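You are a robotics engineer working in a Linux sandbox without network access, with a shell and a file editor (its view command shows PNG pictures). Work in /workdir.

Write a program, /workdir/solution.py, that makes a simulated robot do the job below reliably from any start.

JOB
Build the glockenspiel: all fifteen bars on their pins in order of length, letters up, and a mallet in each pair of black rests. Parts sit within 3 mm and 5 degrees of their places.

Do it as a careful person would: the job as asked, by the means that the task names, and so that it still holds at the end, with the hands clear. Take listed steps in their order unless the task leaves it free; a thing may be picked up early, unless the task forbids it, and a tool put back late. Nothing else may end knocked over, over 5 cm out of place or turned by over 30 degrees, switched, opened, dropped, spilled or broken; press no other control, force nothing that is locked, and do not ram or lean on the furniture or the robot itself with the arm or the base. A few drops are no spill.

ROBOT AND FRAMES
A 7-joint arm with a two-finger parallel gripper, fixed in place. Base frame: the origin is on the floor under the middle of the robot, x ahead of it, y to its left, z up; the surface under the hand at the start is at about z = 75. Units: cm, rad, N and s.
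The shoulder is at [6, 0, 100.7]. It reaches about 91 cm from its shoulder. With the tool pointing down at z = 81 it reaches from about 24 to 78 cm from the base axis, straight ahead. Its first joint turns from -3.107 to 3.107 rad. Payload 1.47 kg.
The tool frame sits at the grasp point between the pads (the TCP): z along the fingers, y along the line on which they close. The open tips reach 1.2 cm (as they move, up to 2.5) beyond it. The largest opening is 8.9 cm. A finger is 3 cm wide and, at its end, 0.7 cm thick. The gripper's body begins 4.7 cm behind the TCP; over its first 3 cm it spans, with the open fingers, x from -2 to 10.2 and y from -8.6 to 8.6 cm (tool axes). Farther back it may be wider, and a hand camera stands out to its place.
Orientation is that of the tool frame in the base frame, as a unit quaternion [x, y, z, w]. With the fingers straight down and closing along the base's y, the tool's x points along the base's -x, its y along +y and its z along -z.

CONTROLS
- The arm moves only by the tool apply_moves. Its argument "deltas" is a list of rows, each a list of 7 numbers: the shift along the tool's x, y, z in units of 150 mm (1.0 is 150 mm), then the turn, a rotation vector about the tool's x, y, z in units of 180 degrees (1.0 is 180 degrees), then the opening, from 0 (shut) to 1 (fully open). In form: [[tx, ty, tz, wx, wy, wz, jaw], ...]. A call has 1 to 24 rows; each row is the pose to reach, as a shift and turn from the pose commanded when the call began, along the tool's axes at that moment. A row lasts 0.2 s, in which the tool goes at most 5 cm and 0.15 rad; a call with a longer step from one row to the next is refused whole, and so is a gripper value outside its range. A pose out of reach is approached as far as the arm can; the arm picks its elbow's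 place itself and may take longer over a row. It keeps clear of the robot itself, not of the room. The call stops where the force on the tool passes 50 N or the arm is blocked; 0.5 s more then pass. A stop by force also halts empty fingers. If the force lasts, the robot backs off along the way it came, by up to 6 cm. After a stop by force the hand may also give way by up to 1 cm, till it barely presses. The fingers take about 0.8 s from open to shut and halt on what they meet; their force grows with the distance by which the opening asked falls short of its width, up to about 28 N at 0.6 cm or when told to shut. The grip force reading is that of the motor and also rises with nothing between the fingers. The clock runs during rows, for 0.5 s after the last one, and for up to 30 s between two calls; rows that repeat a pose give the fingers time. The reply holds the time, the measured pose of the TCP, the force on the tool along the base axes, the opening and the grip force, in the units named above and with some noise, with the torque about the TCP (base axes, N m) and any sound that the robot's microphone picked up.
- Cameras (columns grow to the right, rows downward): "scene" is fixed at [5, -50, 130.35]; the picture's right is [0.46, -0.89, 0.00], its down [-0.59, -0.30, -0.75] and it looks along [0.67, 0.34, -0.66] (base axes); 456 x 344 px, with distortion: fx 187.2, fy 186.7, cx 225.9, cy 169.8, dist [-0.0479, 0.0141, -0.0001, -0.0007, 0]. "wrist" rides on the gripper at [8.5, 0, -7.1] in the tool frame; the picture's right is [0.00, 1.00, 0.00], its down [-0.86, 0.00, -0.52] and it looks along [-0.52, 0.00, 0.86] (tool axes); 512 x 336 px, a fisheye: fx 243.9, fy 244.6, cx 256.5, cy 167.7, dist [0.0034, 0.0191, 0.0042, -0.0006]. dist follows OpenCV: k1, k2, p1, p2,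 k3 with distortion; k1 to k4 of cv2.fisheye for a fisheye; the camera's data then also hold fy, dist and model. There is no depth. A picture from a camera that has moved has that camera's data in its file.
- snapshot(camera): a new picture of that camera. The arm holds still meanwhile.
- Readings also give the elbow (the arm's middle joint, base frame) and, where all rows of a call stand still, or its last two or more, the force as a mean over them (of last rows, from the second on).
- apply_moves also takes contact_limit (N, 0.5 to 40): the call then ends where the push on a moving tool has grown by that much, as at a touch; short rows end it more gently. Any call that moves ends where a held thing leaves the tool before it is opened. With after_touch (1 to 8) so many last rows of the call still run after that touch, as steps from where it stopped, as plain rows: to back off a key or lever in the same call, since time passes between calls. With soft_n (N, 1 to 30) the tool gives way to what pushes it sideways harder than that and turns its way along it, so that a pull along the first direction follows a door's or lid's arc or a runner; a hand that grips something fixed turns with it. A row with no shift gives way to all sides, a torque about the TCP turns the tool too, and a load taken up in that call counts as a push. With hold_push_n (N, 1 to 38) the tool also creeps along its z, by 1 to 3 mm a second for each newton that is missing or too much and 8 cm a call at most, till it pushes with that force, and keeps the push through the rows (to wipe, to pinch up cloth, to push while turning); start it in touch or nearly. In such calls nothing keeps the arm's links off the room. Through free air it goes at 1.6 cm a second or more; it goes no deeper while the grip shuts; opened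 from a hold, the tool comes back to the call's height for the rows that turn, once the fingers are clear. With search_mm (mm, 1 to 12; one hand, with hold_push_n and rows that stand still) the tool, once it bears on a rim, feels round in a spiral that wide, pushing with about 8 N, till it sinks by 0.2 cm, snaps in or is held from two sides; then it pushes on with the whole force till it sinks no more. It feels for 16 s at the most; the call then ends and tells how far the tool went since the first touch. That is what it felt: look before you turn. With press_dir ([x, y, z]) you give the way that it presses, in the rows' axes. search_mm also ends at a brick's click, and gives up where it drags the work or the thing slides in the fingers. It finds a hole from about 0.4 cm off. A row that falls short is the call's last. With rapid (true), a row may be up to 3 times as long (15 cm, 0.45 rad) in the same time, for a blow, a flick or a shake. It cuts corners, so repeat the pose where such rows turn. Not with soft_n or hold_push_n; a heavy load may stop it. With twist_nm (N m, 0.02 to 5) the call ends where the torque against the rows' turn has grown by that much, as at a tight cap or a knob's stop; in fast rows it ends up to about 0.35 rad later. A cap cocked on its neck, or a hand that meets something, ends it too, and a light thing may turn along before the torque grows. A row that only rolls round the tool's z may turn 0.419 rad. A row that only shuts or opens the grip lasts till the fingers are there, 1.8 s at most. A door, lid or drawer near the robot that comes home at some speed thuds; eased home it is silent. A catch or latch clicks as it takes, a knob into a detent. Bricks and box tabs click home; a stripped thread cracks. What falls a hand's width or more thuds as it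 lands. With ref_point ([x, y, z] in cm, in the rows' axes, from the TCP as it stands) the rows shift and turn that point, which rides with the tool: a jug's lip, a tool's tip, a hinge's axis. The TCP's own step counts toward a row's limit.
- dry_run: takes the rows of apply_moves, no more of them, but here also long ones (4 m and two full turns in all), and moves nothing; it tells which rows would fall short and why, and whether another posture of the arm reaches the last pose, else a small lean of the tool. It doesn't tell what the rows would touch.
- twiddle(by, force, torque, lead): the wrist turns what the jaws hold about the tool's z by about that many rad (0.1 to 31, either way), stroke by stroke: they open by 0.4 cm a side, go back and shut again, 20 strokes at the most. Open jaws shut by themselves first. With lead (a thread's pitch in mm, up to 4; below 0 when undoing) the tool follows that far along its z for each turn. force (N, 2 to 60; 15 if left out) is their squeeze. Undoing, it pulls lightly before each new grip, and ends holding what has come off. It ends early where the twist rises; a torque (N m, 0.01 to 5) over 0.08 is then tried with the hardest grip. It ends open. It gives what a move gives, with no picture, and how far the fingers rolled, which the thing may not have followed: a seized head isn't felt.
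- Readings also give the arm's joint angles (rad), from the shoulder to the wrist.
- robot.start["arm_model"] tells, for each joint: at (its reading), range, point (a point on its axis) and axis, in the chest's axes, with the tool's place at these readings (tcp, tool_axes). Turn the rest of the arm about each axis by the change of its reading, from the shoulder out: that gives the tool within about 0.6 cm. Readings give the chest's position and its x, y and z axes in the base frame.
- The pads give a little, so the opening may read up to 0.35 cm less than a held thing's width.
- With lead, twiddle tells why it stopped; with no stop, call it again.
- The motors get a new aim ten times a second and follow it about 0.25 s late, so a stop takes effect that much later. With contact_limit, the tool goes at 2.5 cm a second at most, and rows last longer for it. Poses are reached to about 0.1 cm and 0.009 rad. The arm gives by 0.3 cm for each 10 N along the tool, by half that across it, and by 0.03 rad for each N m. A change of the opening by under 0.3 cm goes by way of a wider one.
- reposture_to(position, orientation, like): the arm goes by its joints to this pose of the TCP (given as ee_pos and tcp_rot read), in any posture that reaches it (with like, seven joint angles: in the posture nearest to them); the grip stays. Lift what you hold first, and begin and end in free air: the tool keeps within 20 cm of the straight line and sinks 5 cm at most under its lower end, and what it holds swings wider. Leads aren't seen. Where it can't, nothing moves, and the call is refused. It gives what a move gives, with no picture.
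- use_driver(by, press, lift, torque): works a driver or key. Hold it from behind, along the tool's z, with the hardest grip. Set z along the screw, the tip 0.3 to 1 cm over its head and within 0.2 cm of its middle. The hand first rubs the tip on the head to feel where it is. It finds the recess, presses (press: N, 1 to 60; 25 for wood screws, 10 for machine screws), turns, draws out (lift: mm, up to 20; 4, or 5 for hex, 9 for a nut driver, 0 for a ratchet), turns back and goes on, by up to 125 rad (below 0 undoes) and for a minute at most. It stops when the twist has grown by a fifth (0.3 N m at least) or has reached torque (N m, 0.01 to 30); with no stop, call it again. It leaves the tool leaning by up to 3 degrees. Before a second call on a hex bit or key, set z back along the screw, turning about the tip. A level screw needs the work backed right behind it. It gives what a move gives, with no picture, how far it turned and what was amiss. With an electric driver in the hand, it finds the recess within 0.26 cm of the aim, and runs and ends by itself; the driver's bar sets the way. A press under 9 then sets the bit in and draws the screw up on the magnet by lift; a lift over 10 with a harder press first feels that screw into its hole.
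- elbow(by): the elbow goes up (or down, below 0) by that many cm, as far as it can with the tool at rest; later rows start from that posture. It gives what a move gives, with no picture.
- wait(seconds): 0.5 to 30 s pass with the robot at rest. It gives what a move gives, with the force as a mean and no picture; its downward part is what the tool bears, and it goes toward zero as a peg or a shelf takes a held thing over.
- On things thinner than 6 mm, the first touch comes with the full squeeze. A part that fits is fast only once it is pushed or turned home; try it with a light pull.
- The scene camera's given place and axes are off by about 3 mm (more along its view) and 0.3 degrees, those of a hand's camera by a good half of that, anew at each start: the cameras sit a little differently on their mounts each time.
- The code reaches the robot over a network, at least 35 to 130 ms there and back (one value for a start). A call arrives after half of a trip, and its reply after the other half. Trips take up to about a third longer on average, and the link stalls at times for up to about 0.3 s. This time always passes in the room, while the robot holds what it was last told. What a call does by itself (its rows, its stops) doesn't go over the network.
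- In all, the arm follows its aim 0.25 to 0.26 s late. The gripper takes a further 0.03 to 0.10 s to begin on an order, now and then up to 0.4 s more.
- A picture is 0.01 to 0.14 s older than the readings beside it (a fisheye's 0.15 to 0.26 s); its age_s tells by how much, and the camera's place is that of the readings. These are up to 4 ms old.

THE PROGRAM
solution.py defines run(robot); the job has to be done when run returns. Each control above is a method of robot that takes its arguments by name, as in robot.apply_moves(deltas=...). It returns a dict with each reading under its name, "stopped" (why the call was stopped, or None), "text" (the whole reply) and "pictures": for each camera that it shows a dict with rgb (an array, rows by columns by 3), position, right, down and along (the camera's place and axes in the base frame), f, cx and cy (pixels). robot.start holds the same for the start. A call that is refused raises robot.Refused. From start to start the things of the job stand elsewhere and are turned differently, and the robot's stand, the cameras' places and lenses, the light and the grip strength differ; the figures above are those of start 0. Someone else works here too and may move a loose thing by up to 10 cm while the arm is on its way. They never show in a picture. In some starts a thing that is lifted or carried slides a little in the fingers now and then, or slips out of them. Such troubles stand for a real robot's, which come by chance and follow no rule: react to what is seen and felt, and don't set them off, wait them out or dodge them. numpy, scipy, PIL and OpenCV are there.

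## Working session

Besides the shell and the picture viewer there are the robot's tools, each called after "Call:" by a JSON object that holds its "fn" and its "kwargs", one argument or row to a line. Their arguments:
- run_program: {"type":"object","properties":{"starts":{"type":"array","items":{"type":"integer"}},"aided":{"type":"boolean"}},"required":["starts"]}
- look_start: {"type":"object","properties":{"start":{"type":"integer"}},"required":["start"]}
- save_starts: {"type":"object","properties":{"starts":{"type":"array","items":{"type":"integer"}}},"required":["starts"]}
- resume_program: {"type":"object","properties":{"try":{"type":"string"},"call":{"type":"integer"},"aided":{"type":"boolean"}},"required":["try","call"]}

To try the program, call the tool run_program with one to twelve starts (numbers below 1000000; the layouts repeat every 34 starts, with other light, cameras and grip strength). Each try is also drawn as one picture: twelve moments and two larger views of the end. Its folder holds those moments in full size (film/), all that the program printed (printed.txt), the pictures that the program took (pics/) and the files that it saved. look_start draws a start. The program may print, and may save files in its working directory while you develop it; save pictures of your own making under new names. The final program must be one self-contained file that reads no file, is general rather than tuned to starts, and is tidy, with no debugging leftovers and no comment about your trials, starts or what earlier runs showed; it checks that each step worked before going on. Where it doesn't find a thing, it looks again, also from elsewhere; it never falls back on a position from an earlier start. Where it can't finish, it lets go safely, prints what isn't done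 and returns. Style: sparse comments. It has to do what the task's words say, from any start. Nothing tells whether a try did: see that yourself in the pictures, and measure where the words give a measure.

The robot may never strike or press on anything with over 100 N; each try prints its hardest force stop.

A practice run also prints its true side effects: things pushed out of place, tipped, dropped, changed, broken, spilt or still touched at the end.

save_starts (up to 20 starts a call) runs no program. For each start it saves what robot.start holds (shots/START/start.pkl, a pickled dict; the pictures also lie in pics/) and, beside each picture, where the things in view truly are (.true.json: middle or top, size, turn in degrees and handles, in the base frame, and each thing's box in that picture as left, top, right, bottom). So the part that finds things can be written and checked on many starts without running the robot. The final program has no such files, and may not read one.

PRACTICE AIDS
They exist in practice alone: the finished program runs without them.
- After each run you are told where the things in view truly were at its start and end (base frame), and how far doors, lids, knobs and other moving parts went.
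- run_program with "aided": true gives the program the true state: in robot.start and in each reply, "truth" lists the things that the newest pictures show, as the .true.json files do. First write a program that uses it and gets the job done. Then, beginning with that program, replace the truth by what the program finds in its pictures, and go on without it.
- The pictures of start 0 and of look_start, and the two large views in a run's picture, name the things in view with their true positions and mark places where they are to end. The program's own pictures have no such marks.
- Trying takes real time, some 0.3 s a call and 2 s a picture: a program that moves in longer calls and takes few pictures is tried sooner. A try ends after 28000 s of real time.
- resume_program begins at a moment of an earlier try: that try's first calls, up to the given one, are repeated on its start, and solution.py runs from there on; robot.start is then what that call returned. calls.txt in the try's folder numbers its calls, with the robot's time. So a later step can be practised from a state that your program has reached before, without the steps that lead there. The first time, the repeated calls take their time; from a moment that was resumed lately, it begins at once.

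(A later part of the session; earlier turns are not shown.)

```bash
cd /workdir; ls; wc -l src/*.py; cat mk.py; cat nt.sh
```

```text
cam0.py
dev.py
e1.py
e2.py
e3.py
e4.py
e5.py
e6.py
ed.py
fit0.py
geo.pkl
geo2.pkl
insp.pkl
lib0.py
lib1.py
mean.pkl
mk.py
nt.sh
paths.pkl
pics
rep.py
runs
shots
show.py
solution.py
src
src_v1
src_v2
start0
surv015.pkl
sv.py
t1.py
t10.py
t11.py
t12.py
t13.py
t14.py
t15.py
t16.py
t17.py
t18.py
t19.py
t2.py
t20.py
t21.py
t22.py
t23.py
t24.py
t25.py
t26.py
t27.py
t28.py
t3.py
t4.py
t5.py
t6.py
t7.py
t8.py
t9.py
v
x1.py
x2.py
x3.py
x4.py
x5.py
   75 src/a_head.py
  104 src/b_view.py
  172 src/c_parts.py
  254 src/d_find.py
  146 src/e_hand.py
  544 src/f_job.py
   50 src/z_dev.py
 1345 total
import glob,sys
s=''.join(open(f).read() for f in sorted(glob.glob('/workdir/src/[a-y]_*.py')))
args=sys.argv[1:]
for a in args:
    if a.endswith('.py'): s+='\n\n'+open(a).read()
if 'final' not in args: s+=open('/workdir/src/z_dev.py').read()
compile(s,'solution','exec')
open('/workdir/solution.py','w').write(s); print(len(s.splitlines()),'lines')
# nt.sh RUN from to : the notable notes
awk -v a=$2 -v b=$3 '$1>=a && $1<=b' runs/$1/notes.txt | grep -v -E "  seat |rested|  frame|correction|in hand|lowered|unwound| bar [0-9]|  gap" | sed -E 's/survey.*\] (\[[0-9, ]*\]) \{[^}]*\} (\[[^]]*\]).*/survey \2/; s/array//g; s/ +/ /g' | cut -c1-${4:-170}
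```

```bash
cd /workdir; cat src/f_job.py
```

```text
def note(*args):
    pass


def tool_for(held, target):
    """The tool's pose that brings the held part (in the tool's frame) to the target's pose."""
    R = target.R @ held.R.T
    return target.p - R @ held.p, R


def straightened(part):
    """Takes a part that is level to within the error of measurement as exactly level."""
    return type(part)(part.p, turn(heading(part.R[:, 0]) * Z), part.note) if part.R[2, 2] > 0.998 else part


def outbound(part):
    """The level direction along the part that leads away from the robot."""
    return level(heading(part.R[:, 0] * np.copysign(1, part.R[:, 0] @ level(azimuth(part.p)))))


def roomiest(poses):
    """The first of the poses that is neither too far nor too near for the arm."""
    return max(poses, key=lambda pose: min(spare_reach(*pose), 42 - spare_reach(*pose), 3))


def bar_grasp(bar, way=1, offset=0.0):
    """The pose for gripping a bar, pitched as little as the reach allows."""
    outward = np.sign(bar.R[:, 0] @ level(azimuth(bar.p)))
    for pitch in np.arange(0, 0.21, 0.04):
        R = bar.R @ turn(-outward * pitch * Y) @ np.diag([way, -way, -1.0])
        depth = BAR_THICK + 0.25 - FINGER_HALF * np.sin(pitch)
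        p = bar.world(offset * X - depth * Z) - TIP * R[:, 2]
        if spare_reach(p, R) > 1.0:
            break
    return p, R


def mallet_grasp(mallet, back=7.0, aside=0.0):
    """The pose for gripping the shaft that far behind the head."""
    p = mallet.world(np.array([-back, aside, 0])) + (TIP - 0.5) * Z
    return np.r_[p[:2], max(p[2], DESK_Z + TIP + 0.1)], tool(heading(mallet.R[:, 0]))


def hook_pose(edge, away):
    """The pose in which the fingers, leaning outward, reach just over and behind an edge."""
    for lean in np.arange(0.5, 1.15, 0.02):
        R = tool(heading(away), lean * away[:2])
        p = edge + 0.5 * (np.tan(lean) * away - Z) - TIP * R[:, 2] + FINGER_HALF * R[:, 0]
        if spare_reach(p, R) > 1.0:
            return p, R
    raise Setback("a part is out of reach")


class Builder:
    def __init__(self, robot):
        self.hand = Hand(robot)
        self.frame = None
        self.seated, self.rested = set(), {}
        self.bars, self.strays, self.mallets = [], [], []
        self.homes, self.once_seated = {}, set()
        self.picked_at = None
        self.failures = []

    @property
    def cruise(self):
        return self.frame.p[2] + PIN_TOP + 4.3

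    @property
    def outward(self):
        return self.frame.R[:, 0] * np.sign(self.frame.R[:, 0] @ (self.frame.p - SHOULDER))

    def height_for(self, p):
        """The travel height: low over the tray, high where other things may stand."""
        x, y, _ = self.frame.local(p)
        return self.cruise if abs(x) < 18 and abs(y) < 45 else HIGH

    def look_from(self, eye, yaw):
        R = tool(yaw, 0.3 * level(yaw)[:2])
        p = eye - R @ CAMERA
        p += max(32 - radius(p), 0) * level(azimuth(p))
        self.hand.mind_elbow()
        self.hand.travel(p, R, HIGH, opening=9)
        return self.hand.look()

    def locate_frame(self):
        views = []
        for angle, distance in ((0, 54), (0.8, 54), (0.4, 44), (-0.7, 54), (1.5, 54), (0.4, 64), (-1.4, 54)):
            views.append(self.look_from(np.r_[SHOULDER[:2], 112] + distance * level(angle), angle))
            if len(views) > 1:
                score, frame = find_frame(views, 30 * X, 70, np.radians(np.arange(0, 360, 4)))
                if score > 0.4:
                    self.frame = fit(frame, views, [1, 1, 0, 0, 0, 0.05, 0])
                    if self.calibrate():
                        return
        self.frame = None
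        raise Setback("the frame was not found")

    def calibrate(self):
        """Fits the frame and the camera's mounting error to close views from all sides."""
        yaw, aside, views = heading(self.outward), np.cross(Z, self.outward), []
        for place, spin, tilt in ((9, 0, 0.3), (6, 1.5, 0), (-9, 0, -0.3), (-6, -1.5, 0), (0, -1.3, 0.4)):
            R = tool(yaw + spin, tilt * level(yaw + spin)[:2])
            self.hand.travel(self.frame.p + place * aside + 11.5 * Z, R, self.cruise)
            views.append(self.hand.look())
        self.frame = fit(self.frame, views, [1, 1, 0.3, 0, 0, 0.1, 0], (12, 8, 6, 4, 2.5, 2), self.hand.mount)
        note("frame", self.frame.p, self.hand.mount, support(self.frame, views))
        return support(self.frame, views)[0] > 0.7

    def survey(self, sweep):
        """Looks over the whole tray and sorts the parts into placed and loose ones."""
        out, aside = self.outward, np.cross(Z, self.outward)
        places = np.array([(5, -38), (5, -19), (18, -13), (5, 0), (18, 13), (5, 19), (5, 38)], float)
        places += [(0, 0), (-7, 6), (9, -6), (0, 10)][sweep % 4]
        eyes = [self.frame.p + x * out + y * aside + 33 * Z for x, y in places]
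        eyes = eyes if (self.hand.p - self.frame.p) @ aside < 0 else eyes[::-1]
        views = [self.look_from(eye, heading(out)) for eye in eyes]
        self.follow_frame(views)
        self.once_seated |= self.seated
        self.seated = {n for n in NOTES if self.is_seated(n, views)}
        self.rested = {side: way for side, way in CRADLES if self.head_offset(side, way, views).max() < 0.5
                       and (side in self.rested or self.is_rested(side, way))}
        heads = [self.frame.cradle(*rest).p for rest in self.rested.items()]
        self.sort_bars(views)
        self.mallets = self.in_turn(m for m in find_mallets(views) if all(np.linalg.norm(m.p - p) > 1.2 for p in heads))
        note("survey", self.frame.p, support(self.frame, views), sorted(self.seated), self.rested,
             np.array([b.note for b in self.bars]), [(m.p, self.frame.local(m.p)) for m in self.mallets])

    def sort_bars(self, views):
        """Tells the bars that lie flat beside the frame from the strays, which lie on it or askew."""
        loose = self.in_turn(find_bars(views, [self.frame.seat(n) for n in self.seated]))
        self.bars = [b for b in loose if b.R[2, 2] > 0.985 and not self.within(b, 10, 20) and self.tries(b) < 2]
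        self.strays = []
        if len(self.seated) + len(self.bars) < len(NOTES):
            known = self.bars + [self.frame.seat(n) for n in self.seated | self.once_seated]
            strays = [bar for bar in find_strays(views, known) if self.within(bar, 22, 46)]
            strays += [bar for bar in loose if bar not in self.bars]
            self.strays = sorted(strays, key=lambda bar: (self.tries(bar), -round(2 * bar.p[2])))
            note("strays", [(self.frame.local(b.p), 2 * b.half, b.R[2]) for b in self.strays])

    def within(self, part, x, y):
        return (np.abs(self.frame.local(part.p)) < (x, y, 9)).all()

    def tries(self, part):
        return sum(np.linalg.norm(part.p - p) < 2 for p in self.failures)

    def in_turn(self, parts):
        """The parts around the tray: those that gave trouble last, else the top and nearest ones first."""
        def rank(part):
            return self.tries(part), self.frame.local(part.p)[2] < RACK + 1, np.linalg.norm(part.p - self.frame.p)

        return sorted((part for part in parts if self.within(part, 36, 58)), key=rank)

    def follow_frame(self, views):
        """Keeps up with the frame in case it has been moved."""
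        freedom = [0.5, 0.5, 0, 0, 0, 0.03, 0]
        yaws = heading(self.frame.R[:, 0]) + np.radians(np.arange(-40, 41, 2))
        rough = find_frame(views, self.frame.p, 12, yaws)[1]
        rough.p[2] = self.frame.p[2]
        frames = [fit(frame, views, freedom, (4, 2.5, 2)) for frame in (self.frame, rough)]
        self.frame = max(frames, key=lambda frame: np.nansum(support(frame, views)))

    def is_seated(self, number, views):
        seat = self.frame.seat(number)
        views = near(seat, views, 1.45)
        if not views:
            return False
        bar = fit(seat, views, [0.1, 0.1, 0.2, 0.01, 0.02, 0.02, 0], (3, 2))
        sides, *ends, holes = support(bar, views)
        if sides > 0.2: note("  seat", number, seat.local(bar.p), support(bar, views))
        offset = np.abs(bar.hull() - seat.hull() - BLOOM * Z).max()
        return sides > 0.6 and holes > 0.45 and np.nansum(ends) > 0.6 and offset < 0.3

    def head_offset(self, side, way, views):
        """How far a mallet's head is from this place, along and across the shaft and in height."""
        place = self.frame.cradle(side, way)
        views = near(place, views) or views
        mallet = fit(place, views, [0.5, 0.1, 0.1, 0, 0, 0, 0])
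        note("  rested", place.local(mallet.p), support(mallet, views))
        found = support(mallet, views)[0] > 0.25 and blend(views, lambda v: v.red, mallet.p[None] + 0.3 * Z)[0] > 0.3
        return np.abs(place.local(mallet.p)) if found else np.full(3, np.inf)

    def is_rested(self, side, way):
        """Looks from above for the head in its place and the pale shaft between the prongs of both rests."""
        p, R = mallet_grasp(self.frame.cradle(side, way))
        self.hand.travel(p + 4 * Z, R, self.cruise, settle=0)
        self.hand.follow([self.hand.pose], 4.4, settle=2)
        view = self.hand.look()
        rests = lattice((side * REST_X,), REST_Y, (REST_TOP - 0.1,))[:, None]
        left, middle, right = (view.at(view.light, self.frame.world(rests + np.outer(np.linspace(*span, 7), X))).min(axis=1)
                               for span in ((-0.9, -0.4), (-0.15, 0.15), (0.4, 0.9)))
        placed = (self.head_offset(side, way, [view]) < (0.22, 0.3, 0.3)).all()
        note("  prongs", left, middle, right)
        return placed and (middle > 1.7 * np.maximum(left, right)).all()

    def inspect(self, bar, p, R):
        """Measures and reads a bar from close by, from several places if need be; tells if it is face up."""
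        inward, views, lettered = level(heading(self.frame.p - bar.p)), [], False
        self.hand.mind_elbow()
        for shift in (0 * Z, 5 * inward + 1.5 * Z, 1.5 * Z - 5 * R[:, 0]):
            self.hand.travel(p + shift, R, self.height_for(bar.p), opening=4.4)
            views.append(self.hand.look())
            seen = fit(bar, views, [1, 1, 0.4, 0.01, 0.01, 0.1, 1], (14, 8, 4, 2.5, 2))
            note("  inspect", seen.p, bar.local(seen.p), seen.note, support(seen, views))
            if not is_bar(seen, views):
                raise Setback("a bar is not where it was")
            named, likeness = read_bar(seen, views[-1])
            lettered |= likeness > 0.6
            if named and named.note not in self.seated:
                named = fit(named, views, [0.3, 0.3, 0.3, 0.01, 0.02, 0.03, 0], (4, 3, 2))
                note("bar", named.note, 0, named.p, heading(named.R[:, 0]), support(named, views), self.hand.reply["t"])
                return straightened(named), True
        if lettered:
            raise Setback("a bar's letter cannot be read")
        return straightened(seen), False

    def study(self, mallet):
        """Measures a loose mallet from two places, which gives its height and slope too."""
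        p, R = mallet_grasp(mallet, 6.0)
        aside = mallet.R[:, 1] * np.sign((mallet.R[:, 1] @ level(azimuth(p))) * (40 - radius(p)))
        views = []
        self.hand.mind_elbow()
        for shift, height in ((6, self.height_for(p)), (0, self.cruise)):
            self.hand.travel(p + shift * aside + 8 * Z, R, height, opening=4.4)
            views.append(self.hand.look())
        for seen in find_mallets(views):
            note("mallet", seen.p, seen.R[:, 0], mallet.local(seen.p), support(seen, views), self.hand.reply["t"])
            if np.linalg.norm(seen.p - mallet.p) < 3 and seen.R[:, 0] @ mallet.R[:, 0] > 0.95:
                for place in (self.frame.cradle(*cradle) for cradle in CRADLES):
                    if (np.abs(place.local(seen.p)) < (2.5, 0.25, 0.3)).all() and seen.R[:, 0] @ place.R[:, 0] > 0.99:
                        seen = Mallet(seen.p, place.R)
                return seen, views[1]
        raise Setback("a mallet is not where it was")

    def draw_in(self, part, grasp, middle, half):
        """Slides a part that is too far to grip crosswise toward the robot; middle is on its top."""
        away = level(heading(part.R[:, 1] * np.sign(part.R[:, 1] @ (part.p - SHOULDER))))
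        for distance in np.arange(1, 20, 0.5):
            if spare_reach(*grasp(part.carried((1 - distance) * away))) > 1.0:
                break
        else:
            raise Setback("a part cannot be drawn into reach")
        edge = middle + half * away
        p, R = hook_pose(edge + 0.7 * away, away)
        self.hand.travel(p + 2 * Z, R, p[2] + 2, opening=1.6, settle=0)
        stroke = [hook_pose(edge - d * away, away) for d in np.linspace(0, distance, 6)]
        drawn = self.hand.lower(p, R, 5) and self.hand.follow(stroke, step=1, contact_limit=12)
        note("  drawn", drawn, distance, self.hand.aim, self.hand.p, self.hand.reply["stopped"])
        p, R = self.hand.pose
        self.hand.follow([(p + 0.5 * away, R), (p + 0.5 * away + 4 * Z, R)])
        if not drawn:
            raise Setback("a part could not be drawn in")
        return part.carried(-distance * away)

    def nudge(self, mallet, view):
        """Rolls a mallet by its head away from what keeps the fingers off its shaft."""
        side = min((-1, 1), key=lambda s: sum(clutter(view, mallet, 4, s * step) for step in (1, 2, 3)))
        p, R = mallet.p + (TIP + 0.5) * Z, tool(heading(mallet.R[:, 0]))
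        push = side * mallet.R[:, 1]
        self.hand.travel(p + 2 * Z, R, p[2] + 2, opening=2.4, settle=0)
        if not self.hand.lower(p, R, 4):
            self.hand.rise_to(self.hand.p[2] + 0.08)
        self.hand.follow([(self.hand.aim[:3] + 2.5 * push, R)], step=0.5, contact_limit=6)
        note("  nudged", side, self.hand.p - p, self.hand.reply["stopped"])
        moved = mallet.carried((self.hand.p - p) * [1, 1, 0])
        self.hand.rise_to(self.cruise)
        return moved

    def pick(self, part, grasps, opening, widths, slack):
        """Grips the part at the first pose that the fingers get to, if any; gives the part in the tool's frame."""
        for p, R in grasps:
            self.hand.travel(p + 2.5 * Z, R, p[2] + 2.5, opening, settle=0)
            if self.hand.lower(p, R, 4):
                break
            note("  touched", self.hand.p - p, self.hand.reply["force"])
            if self.hand.p[2] - p[2] < slack:
                self.hand.rise_to(self.hand.p[2] + 0.08)
                break
        else:
            return None
        self.hand.grip(0)
        self.picked_at = self.hand.pose
        note("  gripped", self.hand.opening, self.hand.p - p)
        if not min(widths) - 0.35 < self.hand.opening < max(widths) + 0.25:
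            raise Setback("the grip missed")
        held = self.hand.relative(part)
        forward = unit(held.R[:, 0] * [1, 0, 1])
        up = np.cross(forward, Y) * np.sign(np.cross(forward, Y) @ held.R[:, 2])
        return type(part)(held.p * [1, 0, 1], np.array([forward, np.cross(up, forward), up]).T, part.note)

    def in_hand(self, held, view, freedom):
        """Measures the held part, which may have slid or tilted between the fingers."""
        if held.p[0] > HEAD_IN_SIGHT:
            return held.carried(self.hand.p, self.hand.R)
        pinch, best = (TIP - 0.5) * Z, (0, None)
        for shift, pitch in lattice((0, -0.6, 0.6, -1.2, 1.2, -2, 2), (0, -0.12, 0.12, -0.25, 0.25)):
            guess = held.carried(-pinch).carried(pinch + shift * X, turn(pitch * Y))
            part = fit(guess.carried(self.hand.p, self.hand.R), [view], freedom, (10, 6, 4, 2.5, 2))
            best = max(best, (part.fitness(view), part), key=lambda entry: entry[0])
            if best[0] > 0.85:
                break
        note("  in hand", best[0], held.p, best[1] and self.hand.relative(best[1]).p, best[1] and support(best[1], [view]), shift, pitch)
        if best[0] < 0.6:
            raise Setback("the held part is not as expected")
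        return best[1]

    def align(self, held, target, freedom):
        """Hovers over target(), measures part and frame in one picture, and gives the pose to go down to."""
        for _ in range(3):
            p, R = tool_for(held, target())
            self.hand.travel(p + 3.3 * Z, R, self.height_for(self.hand.p))
            view = self.hand.look()
            part = self.in_hand(held, view, freedom)
            view.block(part.hull())
            frame = fit(self.frame, [view], [0.2, 0.2, 0, 0, 0, 0.005, 0], (8, 4, 2.5, 2))
            note("  frame", self.frame.local(frame.p), support(frame, [view]))
            if not support(frame, [view])[0] > 0.55:
                raise Setback("the frame is not where it was")
            self.frame, held = frame, self.hand.relative(part)
            goal, axes = tool_for(held, target())
            note("  correction", goal - p, Rotation.from_matrix(axes @ R.T).as_rotvec(), self.hand.p - self.hand.aim[:3])
            if np.linalg.norm(goal - p) < 0.8 and np.abs(axes - R).max() < 0.06:
                break
        return held, goal, axes

    def let_go(self, opening):
        self.hand.grip(opening)
        self.picked_at = None
        p, R = self.hand.pose
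        self.hand.travel(np.r_[p[:2], self.cruise], R, self.cruise)

    def home_for(self, bar):
        """A free place on the racks, best of all the one that this bar came from."""
        def is_free(home):
            return all((np.abs(home.local(other.hull())) > (home.half + 0.3, 2.4, 9)).any(axis=1).all()
                       for other in self.bars + self.strays if np.linalg.norm(other.p - bar.p) > 2)

        free = [home for home in self.homes.values() if is_free(home)]
        if not free:
            raise Setback("there is no room on the racks")
        return min(free, key=lambda home: (home.note in self.seated, abs(home.note - bar.note)))

    def drag(self, bar):
        """Slides a bar under the fingertips, sideways and away from the board or rim that it lies against."""
        def awkwardness(side):
            x, y, _ = self.frame.local(bar.p + side)
            return abs(max(abs(x) - 9.5, abs(y) - 19.5) - 3.5)

        R = tool(heading(outbound(bar)))
        p, side = bar.p + TIP * Z, min((R[:, 1], -R[:, 1]), key=awkwardness)
        self.hand.travel(p + 3 * Z, R, p[2] + 3, opening=0.3, settle=2)
        self.hand.lower(p - 0.6 * Z, R, 4)
        self.hand.follow([(self.hand.aim[:3] + 2 * side, R)], step=0.2, hold_push_n=5)
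        note("  dragged", self.hand.p - p, self.hand.reply["force"], self.hand.reply["stopped"])
        self.hand.astray = True
        self.hand.rise_to(self.cruise)

    def take_home(self, bar):
        """Grips a stray bar from above, clear of the pins, and lays it flat on the racks."""
        home, R = self.home_for(bar), tool(heading(outbound(bar)))
        posts = self.frame.world(np.vstack([Frame.PINS, Frame.RESTS + REST_TOP * Z]))

        def cost(spot):
            x, y, z = np.abs((posts - spot) @ R).T
            return np.linalg.norm(spot - bar.p) + 10 * ((x < 2) & (y < 3) & (z < 2)).sum()

        spots = sorted(bar.world(np.linspace(-1, 1, 11)[:, None] * (bar.half - 1) * X), key=cost)
        grasps = [(spot + (TIP - 0.75) * Z, R) for spot in spots[:5]]
        self.hand.mind_elbow()
        self.hand.travel(bar.p + 9 * Z, R, HIGH, opening=3.2, settle=0)
        held = self.pick(bar, grasps, 3.2, [BAR_THICK + 0.1, 2 * BAR_HALF], 0.65)
        if not held:
            return self.drag(bar)
        if not self.hand.follow([(self.hand.aim[:3] + 2.5 * Z, R)], step=0.5, contact_limit=8):
            raise Setback("a stray bar cannot be lifted")
        along = outbound(home)
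        R = tool(heading(along), np.clip(held.R[2, 0] * np.sign(held.R[0, 0]), -0.45, 0.45) * along[:2])
        p = home.p - R @ held.p
        self.hand.travel(p + 4.5 * Z, R, HIGH, settle=0)
        self.hand.lower(p, R, 3)
        note("  laid", self.hand.p - p, self.hand.opening)
        if self.hand.opening < 1.3:
            aside = home.R[:, 1] * np.sign(home.R[:, 1] @ (home.p - self.frame.p))
            self.hand.follow([(self.hand.aim[:3] + 0.1 * Z, R)], 4.4, settle=2)
            self.hand.follow([(self.hand.aim[:3] + 3.5 * aside, R)], step=0.7, contact_limit=5)
        self.let_go(4.4)

    def turn_over(self, bar):
        """Hangs a bar from one end, stands it on the other, and lays it over as it pivots between the pads."""
        if abs(self.frame.local(bar.p)[2] - RACK - BAR_THICK) > 0.5:
            return self.take_home(bar)
        home, arm = self.home_for(bar), 2 * bar.half - 1.1
        grasps = [(bar.p + (bar.half - 1.1) * end - 0.9 * Z, tool(heading(end), -0.4 * end[:2]))
                  for end in (outbound(bar), -outbound(bar))]
        held = self.pick(bar, [roomiest([(tip - TIP * R[:, 2], R) for tip, R in grasps])], 3.2, [2 * BAR_HALF], 0.6)
        if not held:
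            raise Setback("a bar cannot be gripped")
        end = held.world(np.array([-np.sign(held.R[0, 0]) * held.half, 0, -BAR_THICK / 2]))
        hangs = [(home.p + held.half * way - (RACK + BAR_THICK) * Z, tool(heading(way), 1.35 * way[:2]))
                 for way in (outbound(home), -outbound(home))]
        p, R = roomiest([(foot - R @ end, R) for foot, R in hangs])
        way, foot = level(heading(R[:, 2])), p + R @ end
        self.hand.travel(p + 3 * Z, R, p[2] + 7, settle=0)
        self.hand.lower(p - 0.7 * Z, R, 3)
        note("  stood", self.hand.p - p, self.hand.reply["stopped"], self.hand.reply["joint angles"])
        arc = []
        for share in np.linspace(0, 1, 21)[1:]:
            R, angle = tool(heading(way), (1.35 - 0.75 * share) * way[:2]), 0.18 + 1.39 * share
            pinch = foot + arm * (np.cos(angle) * Z - np.sin(angle) * way) + 1.6 * ramp(share, 0.5, 1) * Z
            arc.append((pinch - (TIP - 0.5) * R[:, 2], R))
        self.hand.follow(arc, hold_push_n=5, press_dir=(-Z @ self.hand.pose[1]).tolist())
        self.hand.aim, self.hand.astray = coordinates(self.hand.p, self.hand.R), True
        note("  laid over", self.hand.p - arc[-1][0], self.hand.opening)
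        self.hand.follow(arc[-1:], step=0.5, contact_limit=5)
        self.let_go(4.4)

    def fetch_bar(self, bar):
        """Takes up a bar and gives it in the tool's frame; None if it had to be turned over or freed first."""
        bar = straightened(bar)
        if spare_reach(*bar_grasp(bar)) < 1.0:
            away = level(azimuth(bar.p))
            bar, _ = self.inspect(bar, bar.p - 6 * away + 7 * Z, tool(heading(away), 0.6 * away[:2]))
            bar = self.draw_in(bar, bar_grasp, bar.p, BAR_HALF)
        p, R = bar_grasp(bar, np.sign(bar.R[:, 0] @ outbound(bar)))
        bar, face_up = self.inspect(bar, p + 5.5 * Z, R)
        if not face_up:
            return self.turn_over(bar)
        places = (bar, self.frame.seat(bar.note))
        way = min((1, -1), key=lambda w: max(abs(wrap(heading(w * b.R[:, 0]) - azimuth(b.p))) for b in places))
        grasps = [bar_grasp(bar, way, share * (bar.half - 1)) for share in (0, 0.4, -0.4, 0.8, -0.8)]
        held = self.pick(bar, [grasp for grasp in grasps if spare_reach(*grasp) > 0.3], 3.2, [2 * BAR_HALF], 0.5)
        if not held:
            return self.drag(bar)
        self.homes.setdefault(bar.note, bar)
        return held

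    def seat_bar(self, held):
        number = held.note
        floor = self.frame.p[2] + FELT + 0.1 + BAR_THICK * bool(self.seated & {number - 1, number + 1})
        for shift in (0 * X, 0 * X, Y, -Y, X, -X):
            held, p, R = self.align(held, lambda: self.frame.seat(number), [0.5, 0.05, 0.15, 0.01, 0.05, 0.02, 0])
            p = p + 0.15 * self.frame.R @ shift
            self.hand.lower(p + max(0.05, floor - lowest_tip(p, R)) * Z, R, 7)
            note("  lowered", self.hand.p - p, self.hand.reply["stopped"], self.hand.reply["force"])
            if self.hand.p[2] - p[2] < PIN_TOP - FELT - 0.3:
                break
        else:
            raise Setback("a bar does not go on its pins")
        self.let_go(2.6)
        if not self.is_seated(number, [self.hand.look()]):
            raise Setback("a bar is not down on its pins")
        self.seated.add(number)

    def fetch_mallet(self, mallet):
        for attempt in range(4):
            mallet, view = self.study(mallet)
            if spare_reach(*mallet_grasp(mallet)) < 1.0:
                mallet = self.draw_in(mallet, mallet_grasp, mallet.world(SHAFT_R * Z - 7 * X), SHAFT_R)
                continue
            costs = {(back, aside): clutter(view, mallet, back, aside) + 0.01 * abs(back - 7) + 0.1 * abs(aside)
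                     + 0.15 * (back > HEAD_IN_SIGHT) for back, aside in lattice((5, 6, 7, 8.2, 10.5, 13), (0, -0.3, 0.3))}
            lying = mallet.p[2] < DESK_Z + TRAY + HEAD_R + 0.3
            choices = [c for c in sorted(costs, key=costs.get)[:3] if costs[c] < 0.3 or attempt or not lying]
            note("  choices", [(c, round(costs[c], 2)) for c in sorted(costs, key=costs.get)[:3]])
            held = self.pick(mallet, [mallet_grasp(mallet, *choice) for choice in choices], 1.6, [2 * SHAFT_R], 0.3)
            if held:
                return held
            mallet = self.nudge(mallet, view)
        raise Setback("a mallet cannot be gripped")

    def rest_mallet(self, held):
        way = 1 if self.hand.R @ held.R[:, 0] @ self.frame.R[:, 1] > 0 else -1
        side = min({-1, 1} - set(self.rested), key=lambda s: radius(self.frame.cradle(s, way).p))
        for _ in range(3):
            held, p, R = self.align(held, lambda: self.frame.cradle(side, way), [0.7, 0.1, 0.15, 0, 0.02, 0, 0])
            self.hand.lower(p, R, 3)
            note("  lowered", self.hand.p - p, self.hand.reply["stopped"], self.hand.reply["force"])
            if self.hand.p[2] - p[2] < REST_TOP - REST_FLOOR - 0.15:
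                break
        else:
            raise Setback("a mallet does not go into its rests")
        self.let_go(1.6)
        if not self.is_rested(side, way):
            raise Setback("a mallet does not lie right")
        self.rested[side] = way

    def empty_hand(self):
        """Puts what is still held back where it came from, and takes the hand up."""
        with contextlib.suppress(Setback):
            if self.picked_at and self.hand.opening > 0.3:
                p, R = self.picked_at
                self.hand.rise_to(self.cruise)
                self.hand.mind_elbow()
                self.hand.travel(p + 4 * Z, R, self.height_for(p), settle=0)
                self.hand.lower(p, R, 3)
        with contextlib.suppress(Setback):
            self.hand.grip(self.hand.opening + 0.9)
            self.picked_at = None
            self.hand.rise_to(HIGH)

    def missing(self):
        bars = [f"the {LENGTHS[n]:.1f} cm bar {LETTERS[n % 7]}" for n in NOTES if n not in self.seated]
        return bars + ["a mallet"] * (2 - len(self.rested))

    def place_loose_parts(self, desperate):
        if self.strays and (self.tries(self.strays[0]) < 3 or not self.bars):
            self.failures.append(self.strays[0].p)
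            return self.take_home(self.strays[0])
        while self.bars and len(self.seated) < len(NOTES):
            self.failures.append(self.bars[0].p)
            held = self.fetch_bar(self.bars[0])
            if held:
                self.seat_bar(held)
                self.failures.pop()
            self.bars.pop(0)
        for mallet in self.mallets:
            if len(self.rested) < 2 and (len(self.seated) == len(NOTES) or desperate):
                self.failures.append(mallet.p)
                self.rest_mallet(self.fetch_mallet(mallet))
                self.failures.pop()

    def build(self):
        idle, fewest = 0, len(self.missing())
        while idle < 10:
            try:
                if self.frame is None:
                    self.locate_frame()
                self.survey(idle)
                if not self.missing():
                    return
                self.place_loose_parts(idle > 6)
            except Setback as setback:
                print("Setback:", setback)
                self.empty_hand()
            idle = 0 if len(self.missing()) < fewest else idle + 1
            fewest = min(fewest, len(self.missing()))


def run(robot):
    builder = Builder(robot)
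    builder.build()
    missing = builder.missing()
    print("Not in place: " + ", ".join(missing) if missing else "The glockenspiel is built.")
```

```bash
cd /workdir; cat src/a_head.py src/e_hand.py; cat x5.py; cat src/z_dev.py
```

```text
"""Builds the glockenspiel, guided by the wrist camera. Units: cm, rad, N."""
import contextlib
import itertools

import cv2
import numpy as np
from scipy.spatial.transform import Rotation

SHOULDER = np.array([6.0, 0.0, 100.7])
ARM_SPAN, WRIST_BACK, WRIST_SIDE = 64.9, 24.7, 7.6
TIP, FINGER_HALF, FINGER_THICK = 2.47, 1.5, 0.9
CAMERA, HEAD_IN_SIGHT = np.array([8.5, 0.0, -7.1]), 9.0
DESK_Z, HIGH = 75.0, 93.0

SEMITONES = np.array([0, 2, 4, 5, 7, 9, 11, 12, 14, 16, 17, 19, 21, 23, 24])
LENGTHS = 16.0 * 2.0 ** (-SEMITONES / 24)
LETTERS = "CDEFGAB"
STROKES = {"C": [7, 6, 5, 9, 0, 10, -6, 8, -8, 4, -8, -4, -6, -7, 0, -10, 5, -8, 8, -5],
           "D": [-7, -9, -7, 10, 2, 10, 6, 7, 8, 0, 6, -6, 2, -9, -7, -9],
           "E": [8, 10, -7, 10, -7, 1, 6, 1, -7, 1, -7, -9, 8, -9],
           "F": [7, 10, -6, 10, -6, -1, 7, -1, -6, -1, -6, -10],
           "G": [6, 6, 3, 9, -4, 9, -8, 5, -9, -2, -6, -7, 0, -9, 7, -6, 7, -1, 2, -1],
           "A": [-9, -9, 0, 11, 8, -9, 5, -3, -6, -3],
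           "B": [3, 1, -7, 1, -7, 10, 4, 10, 7, 5, 3, 1, 8, -4, 5, -9, -7, -9, -7, 1]}
NOTES = range(len(LENGTHS))
BAR_HALF, BAR_THICK, HOLE_R = 1.0, 0.5, 0.3
BLOOM = 0.1  # bright metal looks a little larger, and so nearer, than it is

# Heights are over the frame's underside, which lies on the tray's mat.
TRAY, RACK, BOARD, FELT, PIN_TOP = 0.8, 1.2, 1.6, 3.8, 5.4
PIN_R, PIN_PITCH = 0.2, 2.45
REST_X, REST_Y, REST_FLOOR, REST_TOP = 7.6, (-0.5, -15.5), 3.75, 4.6
REST_HALF = np.array([0.84, 0.39])
CRADLES = list(itertools.product((-1, 1), (-1, 1)))
HEAD_R, SHAFT_R, SHAFT_LENGTH, HEAD_TO_MIDDLE = 0.9, 0.4, 21.1, 10.1

X, Y, Z = np.eye(3)


def unit(v):
    return v / (np.linalg.norm(v, axis=-1, keepdims=True) + 1e-12)


def turn(vector):
    return Rotation.from_rotvec(vector).as_matrix()


def heading(v):
    return np.arctan2(v[1], v[0])


def level(angle):
    return np.array([np.cos(angle), np.sin(angle), 0.0])


def wrap(angle):
    return (angle + np.pi) % (2 * np.pi) - np.pi


def ramp(value, low, high):
    return np.clip((value - low) / (high - low), 0, 1)


def lattice(*axes):
    return np.array(list(itertools.product(*axes)), float)


def pin_offset(note):
    return 0.276 * (16.0 - 8.0 * note / 14)


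def bar_length(note):
    extended = np.r_[LENGTHS[0] + 2.7, LENGTHS, LENGTHS[-1] - 1.2]
    return np.interp(note, np.r_[-3, NOTES, 17], extended)



def tool(yaw, lean=(0.0, 0.0)):
    """Tool axes with the camera's side toward yaw and the fingers leaning from straight down by lean."""
    return turn([lean[1], -lean[0], 0]) @ turn(yaw * Z) @ np.diag([1.0, -1, -1])


def azimuth(p):
    return heading(p - SHOULDER)


def radius(p):
    return np.linalg.norm((p - SHOULDER)[:2])


def coordinates(p, R):
    lean = unit(R[:2, 2]) * np.arccos(np.clip(-R[2, 2], -1, 1))
    yaw = heading(turn([-lean[1], lean[0], 0]) @ R[:, 0])
    return np.r_[p, azimuth(p) + wrap(yaw - azimuth(p)), lean]


def spare_reach(p, R):
    arm = p - WRIST_BACK * R[:, 2] - SHOULDER
    along = arm @ R[:, 2]
    return ARM_SPAN - np.hypot(along, np.linalg.norm(arm - along * R[:, 2]) - WRIST_SIDE)


def lowest_tip(p, R):
    return p[2] + TIP * R[2, 2] - FINGER_HALF * abs(R[2, 0])


class Setback(Exception):
    """A step has failed, and the scene must be looked at afresh."""


class Hand:
    """Moves the tool in the base frame and keeps track of the commanded pose."""

    def __init__(self, robot):
        self.robot, self.reply = robot, robot.start
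        self.aim = coordinates(self.p, self.R)
        self.astray = True
        self.jaw = 1.0
        self.mount = np.zeros(6)

    @property
    def p(self):
        return np.array(self.reply["ee_pos"], float)

    @property
    def R(self):
        return Rotation.from_quat(self.reply["tcp_rot"]).as_matrix()

    @property
    def opening(self):
        return self.reply["opening"]

    @property
    def pose(self):
        return self.aim[:3], tool(self.aim[3], self.aim[4:])

    def call(self, control, **arguments):
        try:
            self.reply = getattr(self.robot, control)(**arguments)
        except self.robot.Refused as refusal:
            raise Setback(refusal)

    def send(self, path, options):
        axes = self.pose[1]
        turns = Rotation.from_matrix([axes.T @ tool(q[3], q[4:]) for q in path]).as_rotvec()
        rows = np.c_[(path[:, :3] - self.aim[:3]) @ axes / 15, turns / np.pi, np.full(len(path), self.jaw)]
        self.call("apply_moves", deltas=rows.tolist(), **options)
        knots = np.vstack([self.aim, path])
        line = np.vstack([np.linspace(a, b, 100) for a, b in zip(knots, knots[1:])])
        gap = line - coordinates(self.p, self.R)
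        gap = np.linalg.norm(np.c_[gap[:, :3], 10 * wrap(gap[:, 3:])], axis=1)
        k = gap.argmin() if self.reply["stopped"] else -1
        short = "out of reach" in self.reply["text"] or gap[k] > 1.2
        self.aim = coordinates(self.p, self.R) if short else line[k]
        if short or gap[k] > 0.6: note("  gap", gap[k], short, self.reply["stopped"], self.reply["joint angles"])
        arrived = not (short or self.reply["stopped"])
        self.astray |= not arrived
        return arrived

    def follow(self, poses, opening=None, step=4.0, settle=0, **options):
        """Passes through the poses (position, axes), as far as they are in reach; False if it was stopped."""
        if opening is not None:
            self.jaw = min((opening + 0.15) / 9.4, 1.0) if opening else 0.0
        path = [self.aim]
        for p, R in poses:
            goal = coordinates(p, R)
            change = goal - path[-1]
            count = np.ceil(max(1, np.linalg.norm(change[:3]) / step, np.linalg.norm(change[3:]) / 0.135))
            path += list(np.linspace(path[-1], goal, int(count) + 1)[1:])
        path = np.array(path[1:] + [path[-1]] * settle)
        for q in path:
            q[:3] -= 1.1 * max(0.2 - spare_reach(q[:3], tool(q[3], q[4:])), 0) * level(azimuth(q[:3]))
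        return all(self.send(path[first:first + 22], options) for first in range(0, len(path), 22))

    def unwind(self):
        """Sets all joints afresh, high over the desk, with the elbow on top."""
        self.rise_to(HIGH)
        angle = np.clip(azimuth(self.p), -0.4, 0.9)
        p, R = SHOULDER + 42 * level(angle) + 2 * Z, tool(angle)
        self.follow([(p, self.pose[1])])
        if self.p[2] < HIGH:
            raise Setback("the arm is stuck")
        self.call("reposture_to", position=p.tolist(), orientation=Rotation.from_matrix(R).as_quat().tolist(),
                  like=[angle, 0, 0, 1.9, 0, 1.4, 0])
        self.astray = bool(self.reply["stopped"])
        self.aim = coordinates(self.p, self.R) if self.astray else coordinates(p, R)
        note("  unwound", self.p - p, self.reply["joint angles"])

    def mind_elbow(self):
        """Unwinds the arm if the elbow has wandered sideways, or a stop has left the commanded pose in doubt."""
        aside = axes_along(self.p - WRIST_BACK * self.R[:, 2] - SHOULDER)[:, 1]
        if self.astray or abs((self.reply["elbow"] - SHOULDER) @ aside) > 17 or abs(self.reply["joint angles"][2]) > 1.4:
            self.unwind()

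    def travel(self, p, R, height, opening=None, settle=2):
        """Goes up to at least that height, across, and down to the pose."""
        here, axes = self.pose
        legs = [(np.r_[here[:2], height], axes)] if here[2] < height - 0.1 else []
        legs += [(np.r_[p[:2], height], R)] if p[2] < height - 0.1 else []
        if not self.follow(legs + [(p, R)], opening, settle=settle):
            raise Setback(self.reply["stopped"] or "the arm fell short")

    def lower(self, p, R, force):
        """Goes down to the pose, the last bit slowly; False if it touched something first."""
        top = min(1.35, self.aim[2] - p[2])
        return self.follow([(p + h * Z, R) for h in np.linspace(top, 0, 10)], contact_limit=force)

    def rise_to(self, z):
        p, R = self.pose
        if p[2] < z:
            self.follow([(np.r_[p[:2], z], R)])

    def grip(self, opening):
        self.follow([self.pose], opening)

    def relative(self, part):
        return part.carried(-self.R.T @ self.p, self.R.T)

    def look(self):
        picture = self.robot.snapshot(camera="wrist")["pictures"]["wrist"]
        return View(picture, self.p, self.R, self.opening, self.mount)
_align = Builder.align
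_spots = [(-1, 20.6, 0), (3, -20.55, 0), (-3, -21.0, 0.1), (1, 21.2, 0.05)]
_done = set()


def _placing_align(self, held, target, freedom):
    """Dev: lays bars flat on the mat right beside the board."""
    if not _spots and len(_done & self.seated) == len(_done):
        raise SystemExit
    if held.note not in _done and _spots:
        x, y, a = min(_spots, key=lambda s: abs(s[1] - self.frame.local(self.hand.p)[1]))
        if abs(y - self.frame.local(self.hand.p)[1]) < 25:
            _spots.remove((x, y, a))
            _done.add(held.note)
            p, R = tool_for(held, Bar(self.frame.world(np.array([x, y, 2.6])), self.frame.R @ turn(a * Z)))
            self.hand.travel(p, R, self.cruise)
            note("!! DROP", held.note, x, y)
            self.let_go(2.8)
            raise Setback("dropped on purpose")
    return _align(self, held, target, freedom)


Builder.align = _placing_align
_run0 = run


def run(robot):
    with contextlib.suppress(SystemExit):
        _run0(robot)


import pickle as _pickle, traceback as _tb


class _Recorder:
    def __init__(self, robot):
        self._r, self.start, self.Refused, self.log = robot, robot.start, robot.Refused, []
        self._keep("start", {}, robot.start)

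    def _keep(self, name, kw, reply):
        reply = dict(reply)
        reply["pictures"] = {c: {**p, "rgb": cv2.imencode(".png", np.asarray(p["rgb"]))[1]}
                             for c, p in reply.get("pictures", {}).items()}
        self.log.append((name, kw, reply))

    def __getattr__(self, name):
        def call(**kw):
            reply = getattr(self._r, name)(**kw)
            self._keep(name, kw, reply)
            return reply
        return call


_run = run
_print = print


def print(*args):
    _print(*args)
    note("!!", *args)


_NOTES = []
np.set_printoptions(precision=2, suppress=True, linewidth=250, legacy="1.25")


def note(*args):
    text = " ".join(f"{a:.2f}" if isinstance(a, (float, np.floating)) else str(a) for a in args)
    _NOTES.append(f"{len(_REC.log) - 1:4d} {text}")


def run(robot):
    rec = _Recorder(robot)
    globals()["_REC"] = rec
    try:
        _run(rec)
    finally:
        open("notes.txt", "w").write("\n".join(_NOTES) + "\n")
        _pickle.dump(rec.log, open("log.pkl", "wb"))
```

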